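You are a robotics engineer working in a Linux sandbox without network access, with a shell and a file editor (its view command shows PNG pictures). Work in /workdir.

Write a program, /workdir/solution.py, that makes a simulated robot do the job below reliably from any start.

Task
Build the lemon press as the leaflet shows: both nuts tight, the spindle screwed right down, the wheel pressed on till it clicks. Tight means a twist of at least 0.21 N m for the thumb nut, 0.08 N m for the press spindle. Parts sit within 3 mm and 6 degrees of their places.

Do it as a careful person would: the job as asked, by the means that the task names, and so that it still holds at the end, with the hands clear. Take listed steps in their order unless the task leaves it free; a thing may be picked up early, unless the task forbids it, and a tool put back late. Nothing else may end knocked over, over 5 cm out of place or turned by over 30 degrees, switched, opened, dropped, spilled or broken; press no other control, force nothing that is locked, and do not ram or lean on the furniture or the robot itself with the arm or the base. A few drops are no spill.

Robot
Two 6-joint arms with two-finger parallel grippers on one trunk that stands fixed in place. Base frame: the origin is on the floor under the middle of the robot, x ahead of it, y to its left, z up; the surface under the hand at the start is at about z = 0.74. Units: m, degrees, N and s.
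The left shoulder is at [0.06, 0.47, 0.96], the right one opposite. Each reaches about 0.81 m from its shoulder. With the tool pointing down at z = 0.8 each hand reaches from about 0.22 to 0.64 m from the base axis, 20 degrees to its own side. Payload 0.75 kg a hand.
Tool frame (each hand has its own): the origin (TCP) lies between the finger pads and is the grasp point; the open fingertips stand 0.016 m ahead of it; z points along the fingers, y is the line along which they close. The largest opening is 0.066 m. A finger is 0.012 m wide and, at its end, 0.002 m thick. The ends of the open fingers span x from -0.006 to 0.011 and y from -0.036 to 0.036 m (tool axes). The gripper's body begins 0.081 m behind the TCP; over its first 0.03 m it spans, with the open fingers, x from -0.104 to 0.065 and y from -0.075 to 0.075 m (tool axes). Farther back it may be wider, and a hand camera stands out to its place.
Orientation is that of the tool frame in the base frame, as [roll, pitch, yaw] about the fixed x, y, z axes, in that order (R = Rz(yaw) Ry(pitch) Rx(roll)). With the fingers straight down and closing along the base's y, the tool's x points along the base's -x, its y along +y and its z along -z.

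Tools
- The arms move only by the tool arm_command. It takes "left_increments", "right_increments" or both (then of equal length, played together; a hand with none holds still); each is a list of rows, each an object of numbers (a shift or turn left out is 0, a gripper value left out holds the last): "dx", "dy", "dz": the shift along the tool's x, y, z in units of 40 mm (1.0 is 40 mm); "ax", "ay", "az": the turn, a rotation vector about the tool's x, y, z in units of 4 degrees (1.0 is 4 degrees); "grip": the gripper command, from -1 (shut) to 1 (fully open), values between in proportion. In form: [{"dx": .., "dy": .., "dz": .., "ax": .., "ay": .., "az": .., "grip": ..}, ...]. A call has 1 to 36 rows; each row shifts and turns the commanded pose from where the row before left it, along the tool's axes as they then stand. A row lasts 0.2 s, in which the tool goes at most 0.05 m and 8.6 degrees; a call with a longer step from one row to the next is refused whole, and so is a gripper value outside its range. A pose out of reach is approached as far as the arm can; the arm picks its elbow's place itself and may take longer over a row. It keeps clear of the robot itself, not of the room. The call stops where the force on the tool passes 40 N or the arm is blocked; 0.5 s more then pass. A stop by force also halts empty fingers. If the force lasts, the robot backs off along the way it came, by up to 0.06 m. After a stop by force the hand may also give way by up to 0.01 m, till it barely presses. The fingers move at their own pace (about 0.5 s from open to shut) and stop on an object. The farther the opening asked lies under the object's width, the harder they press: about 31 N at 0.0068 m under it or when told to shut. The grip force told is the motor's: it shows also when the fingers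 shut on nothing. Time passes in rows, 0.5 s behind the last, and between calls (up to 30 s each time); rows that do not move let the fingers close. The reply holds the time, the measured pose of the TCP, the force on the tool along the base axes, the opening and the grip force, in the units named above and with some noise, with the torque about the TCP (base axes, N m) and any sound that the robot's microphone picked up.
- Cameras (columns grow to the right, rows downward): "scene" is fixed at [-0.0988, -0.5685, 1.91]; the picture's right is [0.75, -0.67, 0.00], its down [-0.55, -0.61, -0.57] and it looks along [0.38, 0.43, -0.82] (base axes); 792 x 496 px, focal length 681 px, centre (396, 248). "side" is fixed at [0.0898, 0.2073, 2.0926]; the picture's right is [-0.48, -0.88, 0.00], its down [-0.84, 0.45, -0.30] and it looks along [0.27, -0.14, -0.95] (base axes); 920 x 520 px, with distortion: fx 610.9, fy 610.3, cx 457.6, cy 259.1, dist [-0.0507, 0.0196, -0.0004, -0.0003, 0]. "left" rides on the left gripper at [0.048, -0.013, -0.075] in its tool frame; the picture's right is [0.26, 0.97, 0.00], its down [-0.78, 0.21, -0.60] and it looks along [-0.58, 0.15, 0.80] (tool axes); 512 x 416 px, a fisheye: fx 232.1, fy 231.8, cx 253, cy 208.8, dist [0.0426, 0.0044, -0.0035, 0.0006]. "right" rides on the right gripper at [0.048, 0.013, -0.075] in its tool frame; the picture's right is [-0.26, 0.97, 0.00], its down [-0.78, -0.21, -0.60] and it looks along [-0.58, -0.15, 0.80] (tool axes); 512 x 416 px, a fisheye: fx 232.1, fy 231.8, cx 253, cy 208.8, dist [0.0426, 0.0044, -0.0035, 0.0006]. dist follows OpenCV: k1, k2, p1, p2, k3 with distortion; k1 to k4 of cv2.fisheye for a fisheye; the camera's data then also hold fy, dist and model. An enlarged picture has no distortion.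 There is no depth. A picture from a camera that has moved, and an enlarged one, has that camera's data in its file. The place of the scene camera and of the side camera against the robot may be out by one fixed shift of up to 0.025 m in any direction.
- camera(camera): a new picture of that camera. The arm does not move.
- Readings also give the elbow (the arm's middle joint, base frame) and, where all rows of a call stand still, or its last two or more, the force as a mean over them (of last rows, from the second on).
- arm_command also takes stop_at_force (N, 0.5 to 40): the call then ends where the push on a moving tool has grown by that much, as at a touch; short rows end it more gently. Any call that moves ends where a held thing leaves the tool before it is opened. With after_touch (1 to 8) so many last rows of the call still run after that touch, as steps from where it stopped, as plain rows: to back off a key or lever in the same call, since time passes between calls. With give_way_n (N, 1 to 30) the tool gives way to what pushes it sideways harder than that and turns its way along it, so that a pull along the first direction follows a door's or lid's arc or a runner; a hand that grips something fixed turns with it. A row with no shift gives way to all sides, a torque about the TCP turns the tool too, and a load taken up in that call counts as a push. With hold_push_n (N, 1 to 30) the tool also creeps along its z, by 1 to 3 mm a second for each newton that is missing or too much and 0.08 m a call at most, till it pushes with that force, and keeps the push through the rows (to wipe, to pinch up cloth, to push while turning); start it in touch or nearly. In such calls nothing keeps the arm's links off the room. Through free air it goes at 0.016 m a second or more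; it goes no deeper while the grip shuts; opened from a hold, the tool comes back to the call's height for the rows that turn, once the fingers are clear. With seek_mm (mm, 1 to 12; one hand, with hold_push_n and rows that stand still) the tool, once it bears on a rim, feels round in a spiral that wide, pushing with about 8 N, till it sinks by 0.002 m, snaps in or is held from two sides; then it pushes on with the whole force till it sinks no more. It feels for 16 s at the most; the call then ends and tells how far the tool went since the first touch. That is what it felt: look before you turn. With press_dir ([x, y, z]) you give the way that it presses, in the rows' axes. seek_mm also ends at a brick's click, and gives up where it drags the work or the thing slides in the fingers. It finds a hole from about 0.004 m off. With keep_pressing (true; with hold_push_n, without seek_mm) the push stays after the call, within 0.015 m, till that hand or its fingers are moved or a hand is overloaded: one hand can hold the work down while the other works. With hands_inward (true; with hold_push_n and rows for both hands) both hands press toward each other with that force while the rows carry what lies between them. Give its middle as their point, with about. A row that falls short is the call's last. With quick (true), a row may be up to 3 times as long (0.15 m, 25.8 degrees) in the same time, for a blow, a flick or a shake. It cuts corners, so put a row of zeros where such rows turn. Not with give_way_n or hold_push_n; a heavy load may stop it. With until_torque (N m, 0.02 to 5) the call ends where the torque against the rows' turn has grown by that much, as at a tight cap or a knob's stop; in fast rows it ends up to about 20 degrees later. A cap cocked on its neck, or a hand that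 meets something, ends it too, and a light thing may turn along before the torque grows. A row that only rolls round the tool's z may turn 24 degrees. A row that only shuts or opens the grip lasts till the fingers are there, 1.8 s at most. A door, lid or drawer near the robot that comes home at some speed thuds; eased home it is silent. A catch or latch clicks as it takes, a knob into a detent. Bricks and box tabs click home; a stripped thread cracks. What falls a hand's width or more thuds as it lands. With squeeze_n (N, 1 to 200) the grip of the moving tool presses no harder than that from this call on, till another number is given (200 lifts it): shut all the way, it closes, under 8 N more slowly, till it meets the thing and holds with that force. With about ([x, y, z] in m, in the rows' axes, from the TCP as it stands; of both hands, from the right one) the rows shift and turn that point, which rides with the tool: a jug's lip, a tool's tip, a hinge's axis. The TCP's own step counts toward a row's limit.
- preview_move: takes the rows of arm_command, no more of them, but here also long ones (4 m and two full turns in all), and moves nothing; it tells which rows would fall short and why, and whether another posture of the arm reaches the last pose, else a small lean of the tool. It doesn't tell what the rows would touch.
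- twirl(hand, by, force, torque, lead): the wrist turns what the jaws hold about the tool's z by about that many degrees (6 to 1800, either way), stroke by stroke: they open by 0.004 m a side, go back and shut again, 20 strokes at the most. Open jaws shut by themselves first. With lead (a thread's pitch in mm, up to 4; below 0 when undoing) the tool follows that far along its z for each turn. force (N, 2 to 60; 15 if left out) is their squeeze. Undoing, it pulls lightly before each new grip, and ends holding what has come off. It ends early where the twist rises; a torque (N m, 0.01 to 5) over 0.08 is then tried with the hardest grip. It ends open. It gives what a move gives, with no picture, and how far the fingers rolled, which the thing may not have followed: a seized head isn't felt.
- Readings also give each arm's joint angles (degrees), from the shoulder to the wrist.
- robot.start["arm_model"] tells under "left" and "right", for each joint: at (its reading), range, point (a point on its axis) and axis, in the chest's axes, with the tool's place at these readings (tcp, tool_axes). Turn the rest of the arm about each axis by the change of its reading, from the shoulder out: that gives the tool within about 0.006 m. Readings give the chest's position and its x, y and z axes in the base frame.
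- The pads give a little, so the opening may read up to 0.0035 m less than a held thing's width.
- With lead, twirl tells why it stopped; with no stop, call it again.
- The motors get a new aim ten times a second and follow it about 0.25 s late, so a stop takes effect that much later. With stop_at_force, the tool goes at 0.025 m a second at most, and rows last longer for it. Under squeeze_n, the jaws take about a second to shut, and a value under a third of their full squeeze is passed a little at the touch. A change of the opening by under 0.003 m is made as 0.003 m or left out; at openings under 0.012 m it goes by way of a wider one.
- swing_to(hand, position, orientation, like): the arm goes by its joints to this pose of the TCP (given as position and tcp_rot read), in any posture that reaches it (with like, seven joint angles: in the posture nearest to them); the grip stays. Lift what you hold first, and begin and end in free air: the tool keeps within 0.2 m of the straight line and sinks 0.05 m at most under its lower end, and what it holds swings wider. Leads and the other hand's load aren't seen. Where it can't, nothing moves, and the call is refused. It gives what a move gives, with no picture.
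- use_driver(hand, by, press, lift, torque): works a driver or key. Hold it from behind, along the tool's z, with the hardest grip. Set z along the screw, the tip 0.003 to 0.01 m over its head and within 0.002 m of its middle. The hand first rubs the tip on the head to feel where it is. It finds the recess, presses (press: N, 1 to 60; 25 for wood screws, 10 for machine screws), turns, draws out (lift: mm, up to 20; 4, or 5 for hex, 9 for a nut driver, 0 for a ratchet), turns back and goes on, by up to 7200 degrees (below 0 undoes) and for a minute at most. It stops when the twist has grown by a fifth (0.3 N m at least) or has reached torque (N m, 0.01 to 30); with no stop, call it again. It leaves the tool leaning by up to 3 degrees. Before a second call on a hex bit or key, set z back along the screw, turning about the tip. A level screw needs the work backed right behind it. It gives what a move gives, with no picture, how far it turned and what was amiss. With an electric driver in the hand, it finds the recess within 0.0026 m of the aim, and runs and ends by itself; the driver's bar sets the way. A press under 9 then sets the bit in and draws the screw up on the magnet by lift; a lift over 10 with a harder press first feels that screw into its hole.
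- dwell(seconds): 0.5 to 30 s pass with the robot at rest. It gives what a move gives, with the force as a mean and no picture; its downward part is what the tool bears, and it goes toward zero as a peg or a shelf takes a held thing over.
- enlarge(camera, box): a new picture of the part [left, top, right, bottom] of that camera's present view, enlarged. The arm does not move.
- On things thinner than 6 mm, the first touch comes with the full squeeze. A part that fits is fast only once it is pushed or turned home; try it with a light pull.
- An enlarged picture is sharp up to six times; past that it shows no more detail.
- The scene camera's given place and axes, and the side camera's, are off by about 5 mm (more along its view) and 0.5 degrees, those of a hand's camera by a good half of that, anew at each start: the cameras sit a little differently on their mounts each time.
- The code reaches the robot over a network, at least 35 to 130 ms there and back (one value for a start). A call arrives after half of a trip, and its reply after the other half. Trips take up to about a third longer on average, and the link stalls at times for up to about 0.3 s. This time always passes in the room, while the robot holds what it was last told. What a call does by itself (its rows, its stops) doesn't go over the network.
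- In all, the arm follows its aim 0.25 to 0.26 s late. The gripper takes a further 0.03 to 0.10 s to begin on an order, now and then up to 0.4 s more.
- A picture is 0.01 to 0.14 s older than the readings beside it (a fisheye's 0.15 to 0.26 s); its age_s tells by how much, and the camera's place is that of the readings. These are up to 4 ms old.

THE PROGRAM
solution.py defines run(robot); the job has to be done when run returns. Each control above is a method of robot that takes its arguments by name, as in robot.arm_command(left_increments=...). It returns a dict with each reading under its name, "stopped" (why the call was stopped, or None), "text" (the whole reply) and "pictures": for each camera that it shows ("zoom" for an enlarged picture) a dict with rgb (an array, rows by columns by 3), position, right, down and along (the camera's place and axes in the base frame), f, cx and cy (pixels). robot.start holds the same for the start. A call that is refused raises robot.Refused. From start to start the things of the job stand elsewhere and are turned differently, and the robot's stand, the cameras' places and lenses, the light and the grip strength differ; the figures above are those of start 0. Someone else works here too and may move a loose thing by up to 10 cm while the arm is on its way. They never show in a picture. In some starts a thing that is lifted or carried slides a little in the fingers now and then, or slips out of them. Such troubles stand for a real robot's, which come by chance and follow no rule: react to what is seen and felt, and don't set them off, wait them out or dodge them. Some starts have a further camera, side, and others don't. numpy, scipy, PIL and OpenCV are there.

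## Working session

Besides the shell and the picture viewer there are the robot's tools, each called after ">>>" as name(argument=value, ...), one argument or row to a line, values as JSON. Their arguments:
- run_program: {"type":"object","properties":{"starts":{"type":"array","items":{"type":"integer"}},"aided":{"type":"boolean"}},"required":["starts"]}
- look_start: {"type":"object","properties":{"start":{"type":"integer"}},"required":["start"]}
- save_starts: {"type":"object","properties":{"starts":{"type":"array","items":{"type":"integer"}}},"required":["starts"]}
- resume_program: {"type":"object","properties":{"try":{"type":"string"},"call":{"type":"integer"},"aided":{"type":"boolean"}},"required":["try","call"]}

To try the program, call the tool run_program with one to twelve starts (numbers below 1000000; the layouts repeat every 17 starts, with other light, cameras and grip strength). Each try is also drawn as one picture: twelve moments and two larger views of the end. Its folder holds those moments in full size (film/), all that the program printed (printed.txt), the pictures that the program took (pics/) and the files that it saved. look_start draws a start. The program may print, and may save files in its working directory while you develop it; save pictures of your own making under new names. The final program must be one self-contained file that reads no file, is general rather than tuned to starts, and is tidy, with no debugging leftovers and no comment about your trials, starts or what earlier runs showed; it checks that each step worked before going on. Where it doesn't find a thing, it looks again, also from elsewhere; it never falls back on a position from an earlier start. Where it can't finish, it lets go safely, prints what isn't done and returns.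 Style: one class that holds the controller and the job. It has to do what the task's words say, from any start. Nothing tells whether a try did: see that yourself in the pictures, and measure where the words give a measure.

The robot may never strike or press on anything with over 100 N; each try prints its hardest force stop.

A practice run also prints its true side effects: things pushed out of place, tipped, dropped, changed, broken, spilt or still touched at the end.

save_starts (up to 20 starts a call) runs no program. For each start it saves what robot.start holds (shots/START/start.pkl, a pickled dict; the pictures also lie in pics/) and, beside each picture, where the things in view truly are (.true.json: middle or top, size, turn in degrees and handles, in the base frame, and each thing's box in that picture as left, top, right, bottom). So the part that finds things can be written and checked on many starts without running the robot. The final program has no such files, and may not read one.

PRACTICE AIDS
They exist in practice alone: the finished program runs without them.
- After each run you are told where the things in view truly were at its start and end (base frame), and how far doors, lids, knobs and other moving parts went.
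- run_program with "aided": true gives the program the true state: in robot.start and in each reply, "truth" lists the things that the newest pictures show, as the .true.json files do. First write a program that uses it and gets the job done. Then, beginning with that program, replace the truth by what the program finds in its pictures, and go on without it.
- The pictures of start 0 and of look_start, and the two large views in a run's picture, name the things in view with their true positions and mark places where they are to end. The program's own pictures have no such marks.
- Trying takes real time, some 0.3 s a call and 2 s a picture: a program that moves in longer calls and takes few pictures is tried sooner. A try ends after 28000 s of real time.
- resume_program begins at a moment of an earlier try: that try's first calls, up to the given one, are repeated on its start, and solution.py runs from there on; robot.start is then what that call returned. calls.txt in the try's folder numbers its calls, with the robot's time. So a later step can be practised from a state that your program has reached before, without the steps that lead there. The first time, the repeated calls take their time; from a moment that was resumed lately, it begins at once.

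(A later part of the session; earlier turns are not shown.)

```bash
cd /workdir && cat src/45_find.py src/50_motion.py
```

```text
    # ------------------------------------------------------------------------------------------------ finding

    def colours(self, view):
        """For each colour, how likely each pixel has it. Dark pixels, those of the robot, tell nothing."""
        if not view.colours:
            image = np.log(view.image + 8)
            features = np.dstack([image[..., 0] - image[..., 1], image[..., 2] - image[..., 1], image[..., 1]])
            arm = view.camera.parent
            lit = features[image[..., 1] > 4]
            if arm.table_colour is None:
                blueness = lit[:, 1] - np.abs(lit[:, 0] + 0.15)
                arm.table_colour = np.median(lit[blueness > np.percentile(blueness, 85)], axis=0)
            alike = lit[length((lit - arm.table_colour) / [0.06, 0.06, 0.8]) < 1]
            if len(alike) > 8000:
                arm.table_colour = np.median(alike, axis=0)
            features -= arm.table_colour
            match = {name: np.exp(-0.5 * np.sum(np.square((features - np.float32(mean)) / np.float32(spread)), axis=2))
                     for name, (mean, spread) in COLOURS.items()}
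            view.colours = {name: value / (value + 0.06 + (name != "table") * match["table"]) for name, value in match.items()}
            view.colours["dark"] = np.clip((arm.table_colour[2] - 1.0 - image.max(axis=2)) / 0.25, 0, 1)
        return view.colours

    def members(self, body):
        """The body and all that it carries."""
        return [body] + [member for other in self.bodies if other.parent is body for member in self.members(other)]

    def skin_of(self, body, pose):
        """Points, normals and colours of the skin of a body and all that it carries, with the body at a pose."""
        move = pose @ invert(self.where(body))
        parts = [(member.shape, move @ self.where(member)) for member in self.members(body)]
        return (np.vstack([place_points(at, shape.skin) for shape, at in parts]),
                np.vstack([shape.normals @ at[:3, :3].T for shape, at in parts]),
                np.concatenate([shape.colours for shape, _ in parts]))

    def template(self, body, resting):
        """Some points of a resting body and of the table around it, as (point, colour, weight)."""
        points, normals, colours = self.skin_of(body, resting)
        picks = np.flatnonzero(normals[:, 2] > -0.3)
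        picks = picks[spread_out(points[picks] * [1, 1, 0.5], 70)]
        plan = np.zeros((160, 160), np.uint8)
        plan[tuple(np.round(points[:, :2].T / 2).astype(int) + 80)] = 1
        distance = cv2.distanceTransform(1 - cv2.morphologyEx(plan, cv2.MORPH_CLOSE, np.ones((3, 3))), cv2.DIST_L2, 5)
        halo = at_height(2.0 * (np.argwhere(np.abs(distance - 3.2) < 0.5) - 80), 0)
        halo = halo[spread_out(halo, 50)]
        return ([(points[k], colours[k], 0.6 / len(picks)) for k in picks]
                + [(point, "table", 0.4 / len(halo)) for point in halo])

    def layer(self, view, colour, grid):
        """How well a colour fits what the view shows at each point of a grid."""
        colours = self.colours(view)
        pixels = self.project(view.picture, place_points(invert(self.where(view.camera)), grid)).astype(np.float32)
        return cv2.remap(np.maximum(colours[colour], 0.45 * colours["dark"]), pixels, None, cv2.INTER_LINEAR, borderValue=0.45)

    def candidates(self, view, body, restings):
        """The resting poses at which the body's colours fit a view best, as (score, pose, view)."""
        self.revisit(view)
        camera, cell, found = self.where(view.camera), 3.0, []
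        height = camera[2, 3] - TABLE
        centre = camera[:2, 3] + 0.6 * height * camera[:2, 2]
        size, pad = 2 * int((60 + 0.7 * height) / cell) + 1, int((length(body.shape.corners).max() + 25) / cell)
        ticks = (np.arange(size + 2 * pad) - size // 2 - pad) * cell
        grid = np.stack(np.meshgrid(centre[0] + ticks, centre[1] + ticks, [TABLE], indexing="ij"), axis=-1)[:, :, 0]
        table = cv2.morphologyEx(np.uint8(self.layer(view, "table", grid) > 0.6), cv2.MORPH_OPEN, np.ones((5, 5)))
        if table.any():
            cv2.fillConvexPoly(table, cv2.convexHull(cv2.findNonZero(table)), 1)
        on_top = cv2.distanceTransform(table, cv2.DIST_L2, 3)[pad:-pad, pad:-pad] * cell > 0.5 * body.shape.half[:2].min()
        for resting, period in restings:
            points, colours, weights = zip(*self.template(body, resting))
            keys = [(colour, 5 * round(point[2] / 5)) for point, colour in zip(points, colours)]
            layers = {(colour, z): self.layer(view, colour, np.float32(grid + z * UP)) for colour, z in set(keys)}
            if body is self.rack:
                layers.update({(colour, z): np.maximum(*(self.layer(view, name, grid + z * UP) for name in ("brown", "wood")))
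                               for colour, z in layers if colour != "table"})
            for yaw in np.linspace(0, period, 4 * int(period * RADIAN * body.shape.radius / 28) or 1, endpoint=False):
                score = np.zeros((size, size), np.float32)
                cells = np.round(turned(np.array(points)[:, :2], yaw) / cell).astype(int) + pad
                for (i, j), key, weight in zip(cells, keys, weights):
                    score += weight * layers[key][i:i + size, j:j + size]
                for i, j in np.argwhere(on_top & (score > 0.52) & (score == cv2.dilate(score, np.ones((9, 9))))):
                    found.append((score[i, j], on_table(*grid[i + pad, j + pad, :2], yaw) @ resting, view))
        return found

    def silhouette(self, view, bodies):
        """The pixels of a view that these bodies cover."""
        covered = np.zeros(view.image.shape[:2], np.uint8)
        for body in bodies:
            pose = invert(self.where(view.camera)) @ self.where(body)
            for corners in (place_points(pose, corners) for corners, _ in body.shape.solids):
                if unit(corners)[:, 2].min() > -0.2:
                    cv2.fillConvexPoly(covered, cv2.convexHull(np.int32(self.project(view.picture, corners) + 0.5)), 1)
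        return covered

    def resemblance(self, view, bodies):
        """How much of a body shows in a view, how far that has its colours, and how far its outline ends them."""
        to_camera, colours = invert(self.where(view.camera)), self.colours(view)
        outline = self.silhouette(view, bodies)
        shown, matching = [], []
        for member in bodies:
            shape, pose = member.shape, to_camera @ self.where(member)
            facing = np.sum(unit(invert(pose)[:3, 3] - shape.skin) * shape.normals, axis=1) > 0.25
            picks = np.flatnonzero(facing)[::max(1, facing.sum() // 150)]
            own = [screen for screen in self.screens(view.camera, member) if screen[2] < 0]
            pixels = self.project(view.picture, place_points(pose, shape.skin[picks]))
            column, row = np.int32(pixels + 0.5).clip(0, np.subtract(outline.shape[::-1], 1)).T
            lit = self.in_frame(view.picture, pixels) & (colours["dark"][row, column] < 0.5)
            seen = lit & self.visible(view, shape, pose, shape.skin[picks], own)
            shown += list(lit)
            matching += [colours[name][r, c] for name, r, c in zip(shape.colours[picks][seen], row[seen], column[seen])]
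        distance = cv2.distanceTransform(1 - outline, cv2.DIST_L2, 3)
        halo = (distance > 2) & (distance < 5) & (colours["dark"] < 0.5)
        if len(matching) < 10 or halo.sum() < 10:
            return 0.0, 0.0, 0.0
        return np.mean(shown), np.mean(matching), colours["table"][halo].mean()

    def remember(self):
        """A function that takes the belief back to what it is now."""
        covariance, errors = self.covariance.copy(), [(arm.joints, arm.errors.copy()) for arm in self.arms.values()]
        places = [(body.parent, body.pose) for body in self.bodies]

        def recall():
            self.covariance = covariance.copy()
            for arm, (joints, values) in zip(self.arms.values(), errors):
                arm.joints, arm.errors = joints, values.copy()
            for body, place in zip(self.bodies, places):
                body.parent, body.pose = place
        return recall

    def evidence(self, view, body):
        """Updates the belief from a view that may show the body. Positive if it does, negative if it should and does not."""
        self.revisit(view)
        distance = length(self.where(body)[:3, 3] - self.where(view.camera)[:3, 3])
        if distance > 450 + body.shape.radius or self.resemblance(view, self.members(body))[0] < 0.5:
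            return 0.0
        recall = self.remember()
        share = self.observe(view, body)
        shown, matching, outline = self.resemblance(view, self.members(body))
        score = min(share + matching + outline - 1.9, 4 * (matching - 0.5))
        if score <= 0 or not share:
            recall()
            score = -0.3
        return score * shown ** 2 * 350 / max(distance, 200)

    def find(self, body, views, restings):
        """Searches views for a body that rests on the table. True if it was found; the belief then holds it."""
        others = cKDTree(self.obstacles(body, *self.arms.values())[len(self.clutter):])
        guesses = []
        for guess in sorted((guess for view in views for guess in self.candidates(view, body, restings)), key=lambda guess: -guess[0]):
            if len(guesses) == 6 or (guesses and guess[0] < guesses[0][0] - 0.15):
                break
            if (all(length(place_points(guess[1] - other[1], body.shape.corners)).max() > 12 + 0.3 * body.shape.radius
                    for other in guesses)
                    and np.mean(others.query(place_points(guess[1], body.shape.skin[::9]))[0] < 8) < 0.25):
                guesses.append(guess)
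        recall = best = self.remember()
        best_score = 0.15
        for _, pose, first in guesses:
            self.revisit(first)
            self.put(body, first.camera, invert(self.where(first.camera)) @ pose, np.zeros(6))
            self.put(body, None, pose, FLAT * [6, 6, 0, 0, 0, 220 / body.shape.radius], kept=FLAT)
            score = self.evidence(first, body)
            if score > 0:
                score += sum(self.evidence(view, body) for view in views if view is not first)
            if score > best_score:
                best, best_score = self.remember(), score
            recall()
        best()
        if best is not recall and body is self.pan:
            self.find_spout(views)
        self.revisit(self.latest)
        return best is not recall

    def find_spout(self, views):
        """The pan looks much the same from all four sides; its spout tells which way it stands."""
        spout, scores = self.pan.shape.skin[self.pan.shape.skin[:, 1] < -75], np.zeros(4)
        quarters = [self.pan.pose @ turn("z", angle) for angle in range(0, 360, 90)]
        for view in views:
            self.revisit(view)
            scores += self.layer(view, "cream", np.array([place_points(pose, spout) for pose in quarters])).mean(axis=1)
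        self.put(self.pan, None, quarters[scores.argmax()], FLAT * 0.5, kept=FLAT)

    # ------------------------------------------------------------------------------------------------- motion

    @staticmethod
    def leads(arm, joints):
        """How far the aim has to lead each joint to overcome friction and weight: moving down, and moving up."""
        links = link_poses(arm.side, joints)
        lever = np.mean([length((links[k][:3, 3] - SHOULDER[arm.side])[:2]) for k in (3, 6)])
        elbow = (links[2][:2, 3] - SHOULDER[arm.side][:2]) @ links[0][:2, 0]
        down = [-0.14, -0.95 - 0.0018 * elbow - 0.0022 * lever, -0.72, -0.1, -0.22, -0.14]
        return np.array([down, [0.14, -0.3, -0.03, 0.1, 0.26, 0.14]]) + arm.trim

    def aims_along(self, arm, path):
        """The aims that make the joints follow a path of joint readings, one for each row."""
        aims, aim, last = [], arm.aim, arm.joints
        for joints in path:
            moving = np.abs(joints - last) > 0.04
            arm.heading = np.where(moving, np.sign(joints - last), arm.heading)
            down, up = self.leads(arm, joints)
            lead = np.where(arm.heading > 0, up, down)
            if not aims and abs((last + lead - aim)[1]) > 0.8 and moving[1]:
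                aims.append(np.where(moving, last + 0.85 * lead + 0.15 * (aim - last), aim))
            aim, last = np.where(moving, joints + lead, aim), np.where(moving, joints, last)
            aims.append(aim)
        return aims

    @staticmethod
    def rows_to(arm, aim):
        """The rows of arm_command that take the arm's aim to other joint angles."""
        for count in itertools.count(1):
            poses = [tool_pose(arm.side, joints) for joints in np.linspace(arm.aim, aim, count + 1)]
            steps = np.array([twist_between(*pair) for pair in zip(poses, poses[1:])])
            if length(steps[:, :3]).max() < 49 and length(steps[:, 3:]).max() < 8.5:
                arm.aim = aim
                return [dict(zip(("dx", "dy", "dz", "ax", "ay", "az"), (step / [40, 40, 40, 4, 4, 4]).tolist()))
                        for step in steps]

    def play(self, moves, opening=None, **options):
        """Moves arms through their aims, given as (arm, aims), and raises Trouble if the robot stops the call."""
        rows = {arm.side: [row for aim in aims for row in self.rows_to(arm, aim)] for arm, aims in moves}
        count = max(map(len, rows.values()))
        for side_rows in rows.values():
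            side_rows += [{"dx": 0.0}] * (count - len(side_rows))
            if opening is not None:
                side_rows[0] = dict(side_rows[0], grip=float(np.clip(2 * opening / WIDEST - 1, -1, 1)))
        for first in range(0, count, 36):
            reply = self.note(self.robot.arm_command(
                **{side + "_increments": side_rows[first:first + 36] for side, side_rows in rows.items()}, **options))
            if reply["stopped"]:
                raise self.Trouble(f"the arm was stopped: {reply['stopped']}")
            if "out of reach" in reply["text"] or "leant on" in reply["text"]:
                for arm, _ in moves:
                    arm.aim, arm.aim_known = arm.joints, False
                raise self.Trouble("the arm could not go where it was sent")
        return reply

    def follow(self, arm, path, opening=None, rest=0, **options):
        aims = self.aims_along(arm, path)
        return self.play([(arm, aims + aims[-1:] * rest)], opening, **options)

    def set_grip(self, arm, opening, **options):
        return self.play([(arm, [arm.aim])], opening, **options)

    @staticmethod
    def sweep(side, start, end, speed=38.0):
        """Joint angles for each row of a smooth move; the speed is the most millimetres in a row."""
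        samples = [tool_pose(side, joints) for joints in np.linspace(start, end, 5)]
        steps = np.array([twist_between(*pair) for pair in zip(samples, samples[1:])])
        count = int(4 * max(length(steps[:, :3]).max() / speed, length(steps[:, 3:]).max() / 7.5)) + 2
        pace = np.minimum(np.minimum(np.arange(count) + 1, count - np.arange(count)), 2.0)
        return list(start + np.outer(np.cumsum(pace) / pace.sum(), end - start))

    def line(self, arm, start, end, speed):
        """Joint readings for each row of a straight move of the tool."""
        step = twist_between(start, end)
        count = int(max(length(step[:3]) / speed, length(step[3:]) / 4)) + 1
        path = [self.joints_for(arm, start @ pose_of(step * (k + 1) / count)) for k in range(count)]
        if any(joints is None for joints in path):
            raise self.Trouble("a pose is out of reach")
        return path

    def learn_friction(self, arm, before):
        """After a free move: adapts the leads to how far the joints that moved have stayed behind their aims."""
        moved = arm.joints - before
        for joint in np.flatnonzero((np.abs(moved) > 0.25) & (np.sign(moved) == arm.heading)):
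            way = int(moved[joint] > 0)
            miss = (arm.aim - arm.joints - self.leads(arm, arm.joints)[way])[joint]
            arm.trim[way, joint] += 0.15 * np.clip(miss, -0.4, 0.4)

    def settle(self, arm, goal, tolerance=0.7, spot=(0, 0, 0), lever=0.0, height=0.35):
        """Corrects the tool's pose at a spot in its axes, by those joints that gain more than their friction spoils.
        The lever tells how far from the spot a turn about the vertical matters, and height how much the height does."""
        weights = np.array([1, 1, height, 0.5, 0.5, max(0.3, lever * RADIAN)])
        for _ in range(4):
            here, before = self.where(arm) @ shift(*spot), arm.joints
            miss = weights * (np.kron(np.eye(2), here[:3, :3]) @ twist_between(here, goal @ shift(*spot)))
            effects = weights[:, None] * (adjoint(shift(*-here[:3, 3])) @ joint_twists(arm.side, before + arm.errors[:6]))
            options = []
            for used in itertools.product((0, 1), repeat=6):
                change = np.linalg.lstsq(effects * used, miss, rcond=1e-4)[0] * used
                scatter = JOINT_SCATTER * used * np.where(np.sign(change) == arm.heading, 1, 1.7)
                options.append((length(np.r_[miss - effects @ change, scatter * length(effects.T)]), change))
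            change = min(options, key=lambda option: option[0])[1]
            if length(miss) < tolerance or not change.any():
                return
            down, up = self.leads(arm, before)
            aim = np.where(np.sign(change) * arm.heading < 0, before + np.where(change > 0, up, down), arm.aim) + change
            arm.heading = np.where(change, np.sign(change), arm.heading)
            self.play([(arm, np.linspace(arm.aim, aim, 4)[1:])])
            self.learn_friction(arm, before)

    def roll(self, arm, degrees, pace=23.0, **options):
        """Turns the wrist alone, clockwise as the tool looks; the pace is the most degrees in a row."""
        count = int(abs(degrees) / pace) + 1
        arm.aim = arm.aim + np.eye(6)[5] * degrees * JOINT_SIGNS[arm.side]
        return self.note(self.robot.arm_command(**{arm.side + "_increments": [{"az": degrees / count / 4}] * count}, **options))

    def slide(self, arm, goal, speed=12.0, **options):
        """Moves the tool straight to a pose."""
        return self.follow(arm, self.line(arm, self.where(arm), goal, speed), **options)

    def renew_aim(self, arm):
        """In free air: tells the robot the arm's aim outright, after a call that has left it unknown."""
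        if not arm.aim_known:
            pose = tool_pose(arm.side, arm.aim)
            self.note(self.robot.swing_to(hand=arm.side, position=(pose[:3, 3] / 1000).tolist(),
                                          orientation=Rotation.from_matrix(pose[:3, :3]).as_euler("xyz", True).tolist(),
                                          like=np.insert(arm.aim, 2, 0).tolist()))
            arm.aim_known = True
```

```bash
cd /workdir && cat src/55_plan.py src/60_handling.py
```

```text
    # ----------------------------------------------------------------------------------------------- planning

    def map_clutter(self, views):
        """Finds the table's edges and the room that other things take: all that no view sees the table through."""
        grid = np.stack(np.meshgrid(np.arange(180, 820, 8.0), np.arange(-760, 700, 8.0), TABLE + np.arange(0, 300, 15.0),
                                    indexing="ij"), axis=-1).astype(np.float32)
        free, taken = np.zeros(grid.shape[:3], bool), np.zeros(grid.shape[:2], int)
        for view in views:
            self.revisit(view)
            colours = self.colours(view)
            pixels = self.project(view.picture, place_points(invert(self.where(view.camera)), grid))
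            column, row = np.moveaxis(np.int32(pixels + 0.5).clip(0, np.subtract(colours["dark"].shape[::-1], 1)), -1, 0)
            inside = self.in_frame(view.picture, pixels)
            free |= inside & (cv2.erode(colours["table"], None) > 0.5)[row, column]
            known = self.silhouette(view, [body for body in self.bodies if body.shape and body.kind != "palm"])
            strange = cv2.dilate(np.maximum(np.maximum(colours["table"], colours["dark"]), known), np.ones((5, 5))) < 0.3
            taken += (inside & strange[row, column])[..., 0]
        self.revisit(self.latest)
        bare = grid[cv2.morphologyEx(np.uint8(free[..., 0]), cv2.MORPH_OPEN, np.ones((3, 3))) > 0][:, 0]
        self.front, self.left_edge = np.percentile(bare[:, 0], 0.5) - 6, np.percentile(bare[:, 1], 99.8)
        on_top = (grid[..., 0, 0] > self.front + 12) & (grid[..., 0, 1] < self.left_edge - 12)
        apart = cKDTree(self.obstacles(*self.arms.values())[:, :2]).query(grid[..., 0, :2])[0] > 14
        columns = cv2.morphologyEx(np.uint8((taken > 0) & ~free[..., 0] & on_top & apart), cv2.MORPH_OPEN, np.ones((2, 2)))
        solid = np.logical_and.accumulate(~free, axis=2) & (cv2.dilate(columns, None) > 0)[..., None]
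        self.clutter = np.vstack([PLATFORM, grid[solid & ~binary_erosion(solid)] + 7 * UP])

    def obstacles(self, *apart):
        """Points on everything but these bodies and arms and what they carry."""
        left_out = {id(member) for body in apart for member in self.members(body)}
        return np.vstack([self.clutter] + [place_points(self.where(body), body.shape.skin[body.shape.normals[:, 2] > -0.9])
                                           for body in self.bodies if body.shape and id(body) not in left_out])

    def room(self, arm, pose, opening, points, load=None, grazing=False):
        """How far a hand at a pose, and a load in it, stay from the table and from the points; 30 at most.
        Fingers that are allowed to graze need only just clear the table."""
        parts = [(arm.palm, pose)] + [(finger, pose @ shift(y=sign * opening / 2)) for sign, finger in zip((-1, 1), arm.fingers)]
        least = 30.0
        for part, at in parts + ([(load, pose @ load.pose)] if load else []):
            shape = part.shape
            height = (shape.corners @ at[2, :3]).min() + at[2, 3] - TABLE
            least = min(least, 12 * (height - 1) if grazing and part.kind == "finger" else height)
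            near = points[np.abs((points - at[:3, 3]) @ at[:3, 2] - shape.middle[2]) < shape.half[2] + least]
            near = place_points(invert(at), near)
            gaps = (np.abs(near - shape.middle) - shape.half).max(axis=1)
            least = min(least, gaps.min(initial=30) if part is load else -depth_in(shape.planes, near[gaps < least]).max(initial=-30))
        return least

    def effort(self, arm, poses):
        """How hard a hand finds it to take these poses: stretch, lean and twist. Infinite if it cannot."""
        joints = []
        for pose in poses:
            joints.append(self.joints_for(arm, pose))
            if joints[-1] is None or np.any(joints[-1] < LOWEST_JOINTS) or np.any(joints[-1] > HIGHEST_JOINTS):
                return np.inf
        _, _, elbow, roll, pitch, twist = np.abs(joints).T
        return ((max(0, 55 - elbow.min()) / 22) ** 2 + (angle_between(poses[0][:3, 2], -UP) / 40) ** 2
                + (twist.max() / 170) ** 4 + (roll.max() / 90) ** 2 + max(0, 30 - pitch.min()) / 15)

    @staticmethod
    def pick_poses(pose, rise):
        """The tool's poses for taking a thing: standing off, coming in, grasping, lifting."""
        return [pose @ shift(z=-STAND_OFF), pose @ shift(z=-STAND_OFF / 2), pose, shift(z=rise) @ pose]

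    @staticmethod
    def put_poses(pose, goal):
        """The tool's poses for putting a thing in: hovering, going down, letting go, backing off."""
        return [shift(z=goal.entry + HOVER) @ pose, shift(z=goal.entry / 2 + goal.drop) @ pose,
                shift(z=goal.drop) @ pose, shift(z=goal.drop) @ pose @ shift(z=-STAND_OFF)]

    def plan(self, body, start, goal, fresh=False):
        """The best arm, grasp and seat for taking a body from a pose, or from the hand that holds it, to a goal."""
        holder = next((arm for arm in self.arms.values() if arm.held is body and arm.side in goal.sides and not fresh), None)
        if holder:
            choices = [(holder, Record(**dict(vars(holder.grasp), pose=invert(body.pose))))]
        else:
            choices = [(self.arms[side], grasp) for side in goal.sides for grasp in GRASPS[body.kind] if grasp.use in goal.uses]
        seats, known, options = goal.seat @ np.array(goal.alike), {}, []

        def cached(name, arm, pose, compute):
            key = name, arm.side, (pose[:3].round(2) + 0.0).tobytes()
            if key not in known:
                known[key] = compute()
            return known[key]

        for arm, grasp in choices:
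            pick = start @ grasp.pose
            first = 0.0 if holder else self.effort(arm, self.pick_poses(pick, body.rise)) if pick[2, 2] < -0.55 else np.inf
            if first < np.inf:
                for seat, put in zip(seats, self.where(goal.parent) @ seats @ grasp.pose):
                    if put[2, 2] < -0.55:
                        second = cached("effort", arm, put, lambda: self.effort(arm, self.put_poses(put, goal)))
                        wrist = abs(self.twist_of(arm, put) - self.twist_of(arm, pick)) / 400
                        options.append(Record(cost=first + second + wrist + grasp.cost, arm=arm, grasp=grasp, seat=seat, pick=pick, put=put))
        around = {side: self.obstacles(body, arm, *[self.other(arm)] * (fresh or self.other(arm).held is not body))
                  for side, arm in self.arms.items()}
        own, best = place_points(start, body.shape.skin), None
        for option in sorted((option for option in options if option.cost < np.inf), key=lambda option: option.cost):
            if best and option.cost > best.cost - 0.02:
                break
            arm, grasp, points = option.arm, option.grasp, around[option.arm.side]
            room = cached("put", arm, option.put, lambda: min(
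                self.room(arm, pose, grasp.width + 2 * RELEASE, points, grazing=True) for pose in self.put_poses(option.put, goal)))
            if room > 1.2 and not holder:
                room = min(room, cached("pick", arm, option.pick, lambda: min(
                    [self.room(arm, pose, grasp.opening, points, grazing=True) for pose in self.pick_poses(option.pick, body.rise)]
                    + [30 * (self.room(arm, option.pick, grasp.opening, own) > 1.2)])))
            option.cost += max(0, 7 - room) / 6 + max(0, 18 - room) / 60
            if room > 1.2 and (best is None or option.cost < best.cost):
                best = option
        return best

    @staticmethod
    def twist_of(arm, pose):
        """Roughly the wrist's angle for a pose of the tool."""
        outward = pose[:2, 3] - SHOULDER[arm.side][:2]
        return np.arctan2(outward[0] * pose[1, 1] - outward[1] * pose[0, 1], outward @ pose[:2, 1]) / RADIAN % 360 - 90

    def free_poses(self, body, sides, keep_clear):
        """Poses in which a body has room on the table, those first that are roomy and handy for these arms."""
        spots = np.array(list(itertools.product(np.arange(self.front, 640, 12), np.arange(-620, self.left_edge, 12))))
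        others = cKDTree(np.vstack([self.obstacles(body, *self.arms.values())[:, :2], *keep_clear]))

        def spare(points):
            return np.minimum(others.query(points)[0], np.minimum(points[:, 0] - self.front, self.left_edge - points[:, 1]) + 8)

        room = spare(spots) - body.shape.half[:2].min()
        cost = np.maximum(0, 45 - room) + sum(np.abs(length(spots - SHOULDER[side][:2]) - 420).clip(70) for side in sides) / 3
        tried = []
        for spot in spots[np.argsort(cost)][room[np.argsort(cost)] > 9]:
            if len(tried) < 8 and all(length(spot - other) > 40 for other in tried):
                poses = [on_table(*spot, yaw) @ shift(*-place_points(resting, body.shape.middle)[:2]) @ resting
                         for resting, period in RESTINGS[body.kind] for yaw in range(0, period or 1, 30)]
                poses = [pose for pose in poses if spare(place_points(pose, body.shape.skin[::5])[:, :2]).min() > 9]
                tried += [spot] * bool(poses)
                yield from poses

    def raised(self, arm, pose, height, pull):
        """Joint readings for the tool lifted to a height and drawn toward the shoulder, at least by the pull."""
        inward = unit((SHOULDER[arm.side] - pose[:3, 3]) * [1, 1, 0])
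        for distance in np.arange(pull, 300, 10):
            joints = self.joints_for(arm, shift(*inward * distance + max(0, height - pose[2, 3]) * UP) @ pose)
            if joints is not None and joints[2] > LOWEST_JOINTS[2]:
                return joints
        return self.joints_for(arm, pose)

    def route(self, arm, goal, opening):
        """Joint readings, one for each row, that take the tool to a pose clear of everything."""
        start, end, points = self.where(arm), self.line(arm, goal, goal, 1)[0], self.obstacles(arm)
        slack = [self.room(arm, pose, opening, points, arm.held) - 3 for pose in (start, goal)]
        routes = []
        for height, (slant, pull) in itertools.product(TABLE + np.array([0, 70, 110, 150, 190, 230, 280, 330]),
                                                       ((0, 0), (0, 70), (30, 30), (70, 70), (0, 160), (30, 160))):
            stops = [arm.joints] + [self.raised(arm, pose, height, draw) for pose, draw in
                                    ((start, slant), (start, pull), (goal, pull), (goal, slant))] + [end]
            routes.append([joints for pair in zip(stops, stops[1:]) if np.abs(pair[1] - pair[0]).max() > 0.3
                           for joints in self.sweep(arm.side, *pair)] or [end])
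        for margin, path in itertools.product((22, 12, 5), sorted(routes, key=len)):
            for k in np.argsort(np.arange(len(path)) % 4, kind="stable"):
                pose = self.pose_for(arm, path[k])
                away = [length(pose[:3, 3] - at[:3, 3]) + angle_between(pose[:3, 0], at[:3, 0]) for at in (start, goal)]
                if self.room(arm, pose, opening, points, arm.held) < min(margin, *(slack + 0.1 * np.array(away))):
                    break
            else:
                return path
        raise self.Trouble("there is no clear way for the hand")

    def travel(self, arm, goal, opening=None):
        """Takes the tool to a pose through free air."""
        self.renew_aim(arm)
        path = self.route(arm, goal, max(arm.opening, opening or 0))
        before = path[max(0, len(path) - 3)]
        self.follow(arm, path, opening, rest=1)
        self.learn_friction(arm, before)
        arm.parked = False

    def park(self, *arms):
        for arm in arms:
            if not arm.parked:
                self.travel(arm, leaning(arm.side, SHOULDER[arm.side] * [1, 0.8, 1] + [190, 0, 50]))
                arm.parked = True

    # ----------------------------------------------------------------------------------------------- handling

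    def look(self, arm):
        arm.view = self.make_view(self.robot.camera(camera=arm.side)["pictures"][arm.side], arm.camera)
        return arm.view

    def confirm(self, view, body, *spreads):
        """Looks for a body where it should be, allowing it ever more play. True if it shows there in its colours."""
        recall = self.remember()
        for spread in spreads or [np.zeros(6)]:
            self.loosen(body, spread)
            share = self.observe(view, body)
            if share > 0.55 and self.resemblance(view, [body])[1] > max(0.25, 1.1 - share):
                return True
            recall()
        return False

    def root_of(self, body):
        return body if body.parent is None or body.parent.kind == "arm" else self.root_of(body.parent)

    def sight(self, view, body):
        """True if a resting body, or what it stands in, shows about where it should be."""
        root = self.root_of(body)
        if root.parent is not None:
            return self.confirm(view, body, SLIP, 4 * SLIP)
        nudge = FLAT * [1, 1, 0, 0, 0, 40 / root.shape.radius]
        found = self.confirm(view, root, 0.4 * nudge, 4 * nudge)
        return found if root is body else self.confirm(view, body)

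    def shows(self, arm, marks):
        """True if enough of one of the marks lies open to the arm's camera to tell where it is."""
        return any(len(self.edges(arm.view, mark.shape, invert(self.where(arm.camera)) @ self.where(mark),
                                  self.screens(arm.camera, mark))[0]) > 70 for mark in marks)

    def vantage(self, arm, hover, marks):
        """The pose nearest to a hover from which the marks show past the load."""
        points = self.obstacles(arm, self.other(arm))
        offsets = sorted(itertools.product((0, -45, 45, -90, 90), (0, -45, 45, -90, 90), (0, 45, 120, 160)), key=length)
        try:
            for offset in offsets:
                pose = shift(*offset) @ hover
                if self.effort(arm, [pose]) < np.inf and (not any(offset) or self.room(arm, pose, arm.opening, points, arm.held) > 8):
                    arm.joints = self.joints_for(arm, pose)
                    if self.shows(arm, marks):
                        return pose
        finally:
            arm.joints = self.latest.stances[BOTH.index(arm.side)][0]
        return hover

    def watch_load(self, arm, marks=()):
        """Looks how the load sits in the fingers and where the marks are that it is to meet."""
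        view = self.look(arm)
        if arm.opening < arm.grasp.width - 7 or not self.confirm(view, arm.held, SLIP, 3 * SLIP, 7 * SLIP):
            raise self.Trouble(f"the {arm.held.kind} is not in the fingers as it should be")
        if marks and not any([self.sight(view, marks[0])] + [self.confirm(view, mark) for mark in marks[1:]]) \
                and self.shows(arm, marks):
            self.lost = self.root_of(marks[0])
            raise self.Trouble(f"the {marks[0].kind} is not where it was")

    def close_in(self, arm, body, grasp):
        """Brings the open fingers round a body by sight and shuts them."""
        planned = self.where(body) @ grasp.pose
        self.travel(arm, planned @ shift(z=-STAND_OFF), grasp.opening)
        for distance in (STAND_OFF / 2, 0):
            if not self.sight(self.look(arm), body):
                self.lost = body
                raise self.Trouble(f"the {body.kind} is not where it was")
            goal = self.where(body) @ grasp.pose
            if np.abs(twist_between(planned, goal)).max() > 9:
                raise self.Trouble(f"the {body.kind} has been moved")
            if not distance:
                self.settle(arm, goal @ shift(z=-STAND_OFF / 2), 2.5)
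            self.slide(arm, goal @ shift(z=-distance - 1), 7, rest=1)
        self.settle(arm, goal, 0.9 if grasp.use == "twirl" else 1.2, height=0.6)
        self.set_grip(arm, 0)
        if abs(arm.opening + 1.5 - grasp.width) > 4:
            self.let_go(arm, grasp.opening)
            raise self.Trouble(f"the fingers missed the {body.kind}")

    def pick(self, arm, body, grasp):
        """Takes a body from where it rests, or from the other hand."""
        giver = self.other(arm)
        if giver.held is not body:
            self.park(giver)
        self.close_in(arm, body, grasp)
        along = twist_between(self.where(arm), self.where(body) @ grasp.pose) * [1, 0, 1, 0, 1, 0]
        self.put(body, arm, pose_of(along) @ invert(grasp.pose), [0.5, 0.25, 0.5, 1.5, 0.7, 0.7], kept=[1, 0, 1, 0, 1, 0])
        arm.held, arm.grasp = body, grasp
        if giver.held is body:
            self.let_go(giver, giver.grasp.opening + 10)
            self.park(giver)
        else:
            self.slide(arm, shift(z=body.rise) @ self.where(arm), 6, rest=1)
        self.watch_load(arm)

    def let_go(self, arm, opening):
        arm.held, arm.aim_known = None, False
        self.set_grip(arm, opening)
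        self.slide(arm, self.where(arm) @ shift(z=-STAND_OFF), 9, rest=1)

    def other(self, arm):
        return self.arms["right" if arm.side == "left" else "left"]

    def lower(self, arm, pose, speed=4.0):
        """Goes down to a pose, pressing a little if need be, and tells how far above it the tool stays."""
        self.slide(arm, pose, speed)
        if self.where(arm)[2, 3] > pose[2, 3] + 2:
            self.play([(arm, [arm.aim + self.line(arm, pose, pose, 1)[0] - arm.joints])])
        return self.where(arm)[2, 3] - pose[2, 3]

    def above(self, arm, goal, seat, height):
        """The tool's pose that holds its load at a height over its seat."""
        return self.where(goal.parent) @ shift(z=height) @ seat @ invert(arm.held.pose)

    def line_up(self, arm, goal, seat, aside=(0, 0)):
        """Brings the load's foot by sight to just over where it enters."""
        for _ in range(3):
            self.slide(arm, self.above(arm, goal, seat, goal.entry + 7), 6, rest=1)
            before = self.above(arm, goal, seat, 0)
            self.watch_load(arm, goal.marks)
            if np.abs(twist_between(before, self.above(arm, goal, seat, 0))).max() < 2.5:
                break
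        foot = place_points(arm.held.pose @ invert(seat), (seat @ shift(*arm.held.shape.middle))[:3, 3] * [1, 1, 0]
                            + UP * place_points(seat, arm.held.shape.corners)[:, 2].min())
        self.settle(arm, shift(*aside) @ self.above(arm, goal, seat, goal.entry + 3), 0.7, foot,
                    arm.held.shape.half[0] * (arm.held.kind not in ROUND))

    def enter(self, arm, goal, seat):
        """Starts the load into its seat, trying a little aside where it bears on a rim."""
        depth = min(goal.lead_in, goal.entry - goal.drop)
        for aside in PECKS:
            self.line_up(arm, goal, seat, aside)
            if self.lower(arm, shift(*aside) @ self.above(arm, goal, seat, goal.entry - depth)) < 0.5 * depth or depth < 4:
                return
        self.slide(arm, self.above(arm, goal, seat, goal.entry + HOVER), 9)
        raise self.Trouble(f"the {arm.held.kind} does not go in")

    def put_in(self, arm, goal, seat):
        """Lowers the load into its seat and lets go."""
        body = arm.held
        self.enter(arm, goal, seat)
        if self.lower(arm, self.above(arm, goal, seat, goal.drop - 1.5), 9) > 4.5:
            self.slide(arm, self.above(arm, goal, seat, goal.entry + HOVER), 9)
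            raise self.Trouble(f"the {body.kind} sticks on its way in")
        self.release(arm, goal, seat)
        self.check_seat(arm, body, goal, seat)

    def release(self, arm, goal, seat):
        self.put(arm.held, goal.parent, seat, goal.play, kept=FLAT * (goal.parent is None))
        self.let_go(arm, arm.grasp.width + 2 * RELEASE)

    def check_seat(self, arm, body, goal, seat):
        """Raises Trouble unless the body shows in its seat."""
        view = self.look(arm)
        if goal.parent is None:
            if not self.sight(view, body):
                self.lost = body
                raise self.Trouble(f"the {body.kind} is not where it was put")
            return
        for mark in goal.marks:
            self.confirm(view, mark)
        recall = self.remember()
        if not self.confirm(view, body, [0.7, 0.7, 2, 1.5, 1.5, 1], [3, 3, 6, 5, 5, 5]):
            self.lost = body
            raise self.Trouble(f"the {body.kind} is not where it was put")
        miss = twist_between(seat @ shift(*body.shape.middle), body.pose @ shift(*body.shape.middle))
        if length(miss[:3]) > 2.6 or length(miss[3:]) > 5:
            raise self.Trouble(f"the {body.kind} is not seated")
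        recall()
        self.confirm(view, body)

    @staticmethod
    def goal_for(body, parent, seat, **details):
        """Where a body is to go. Entry is the height over the seat at which it meets its counterpart, lead-in how
        far it then goes freely at least, drop the height at which it is let go, play how loosely it sits. The marks
        are looked at on the way in."""
        return Record(**{**dict(parent=parent, seat=seat, alike=ALIKE[body.kind], entry=0.0, lead_in=7.0, drop=0.0, marks=[],
                                play=FLAT * [0.4, 0.4, 0, 0, 0, 0.5], sides=BOTH, uses=("carry", "twirl"),
                                finish=None), **details})

    def set_aside(self, body, goal, keep_clear=()):
        """Moves a body to a free spot on the table from where one grasp takes it to its goal, if it has one."""
        holder = [arm.side for arm in self.arms.values() if arm.held is body]
        for sides in (goal.sides, BOTH, *([side] for side in BOTH)):
            for pose in self.free_poses(body, sides, keep_clear):
                stop = self.goal_for(body, None, pose, uses=("carry", "twirl", "shift"), sides=holder or BOTH)
                if self.plan(body, self.where(body), stop) and (goal.seat is None or self.plan(body, pose, goal, fresh=True)):
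                    return self.carry(body, stop)
        raise self.Trouble(f"no hand can take the {body.kind} where it belongs")

    def fetch(self, body, goal):
        """Takes a body and holds it over its goal; gives the arm and the seat."""
        plan = self.plan(body, self.where(body), goal)
        if plan is None:
            self.set_aside(body, goal)
            plan = self.plan(body, self.where(body), goal)
        if plan and plan.arm.held is not body:
            self.pick(plan.arm, body, plan.grasp)
            plan = self.plan(body, self.where(body), goal)
        if plan is None:
            raise self.Trouble(f"the {body.kind} cannot be taken to its place from where it is")
        arm, seat = plan.arm, plan.seat
        self.park(self.other(arm))
        hover = self.above(arm, goal, seat, goal.entry + HOVER)
        vantage = self.vantage(arm, hover, goal.marks) if goal.marks else hover
        self.travel(arm, vantage)
        self.watch_load(arm, goal.marks)
        moved = self.above(arm, goal, seat, goal.entry + HOVER)
        if np.abs(twist_between(vantage, moved)).max() > 8:
            self.travel(arm, moved)
        return arm, seat

    def carry(self, body, goal):
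        arm, seat = self.fetch(body, goal)
        (goal.finish or self.put_in)(arm, goal, seat)

    def persist(self, action, *arguments):
        """Tries an action until it works, and between tries sorts out what has gone wrong."""
        for tries_left in range(5, -1, -1):
            try:
                return action(*arguments)
            except self.Trouble:
                if not tries_left:
                    raise
            self.recover()

    def recover(self):
        """Frees a hand that has lost its load, and searches for what is missing."""
        for arm in self.arms.values():
            if arm.held and not self.confirm(self.look(arm), arm.held, SLIP, 3 * SLIP, 7 * SLIP) and arm.opening < arm.grasp.width - 2.5:
                self.lost, arm.held = arm.held, None
                self.put(self.lost, None, self.where(self.lost), np.zeros(6))
        if self.lost:
            self.search(self.lost)
            self.lost = None
```

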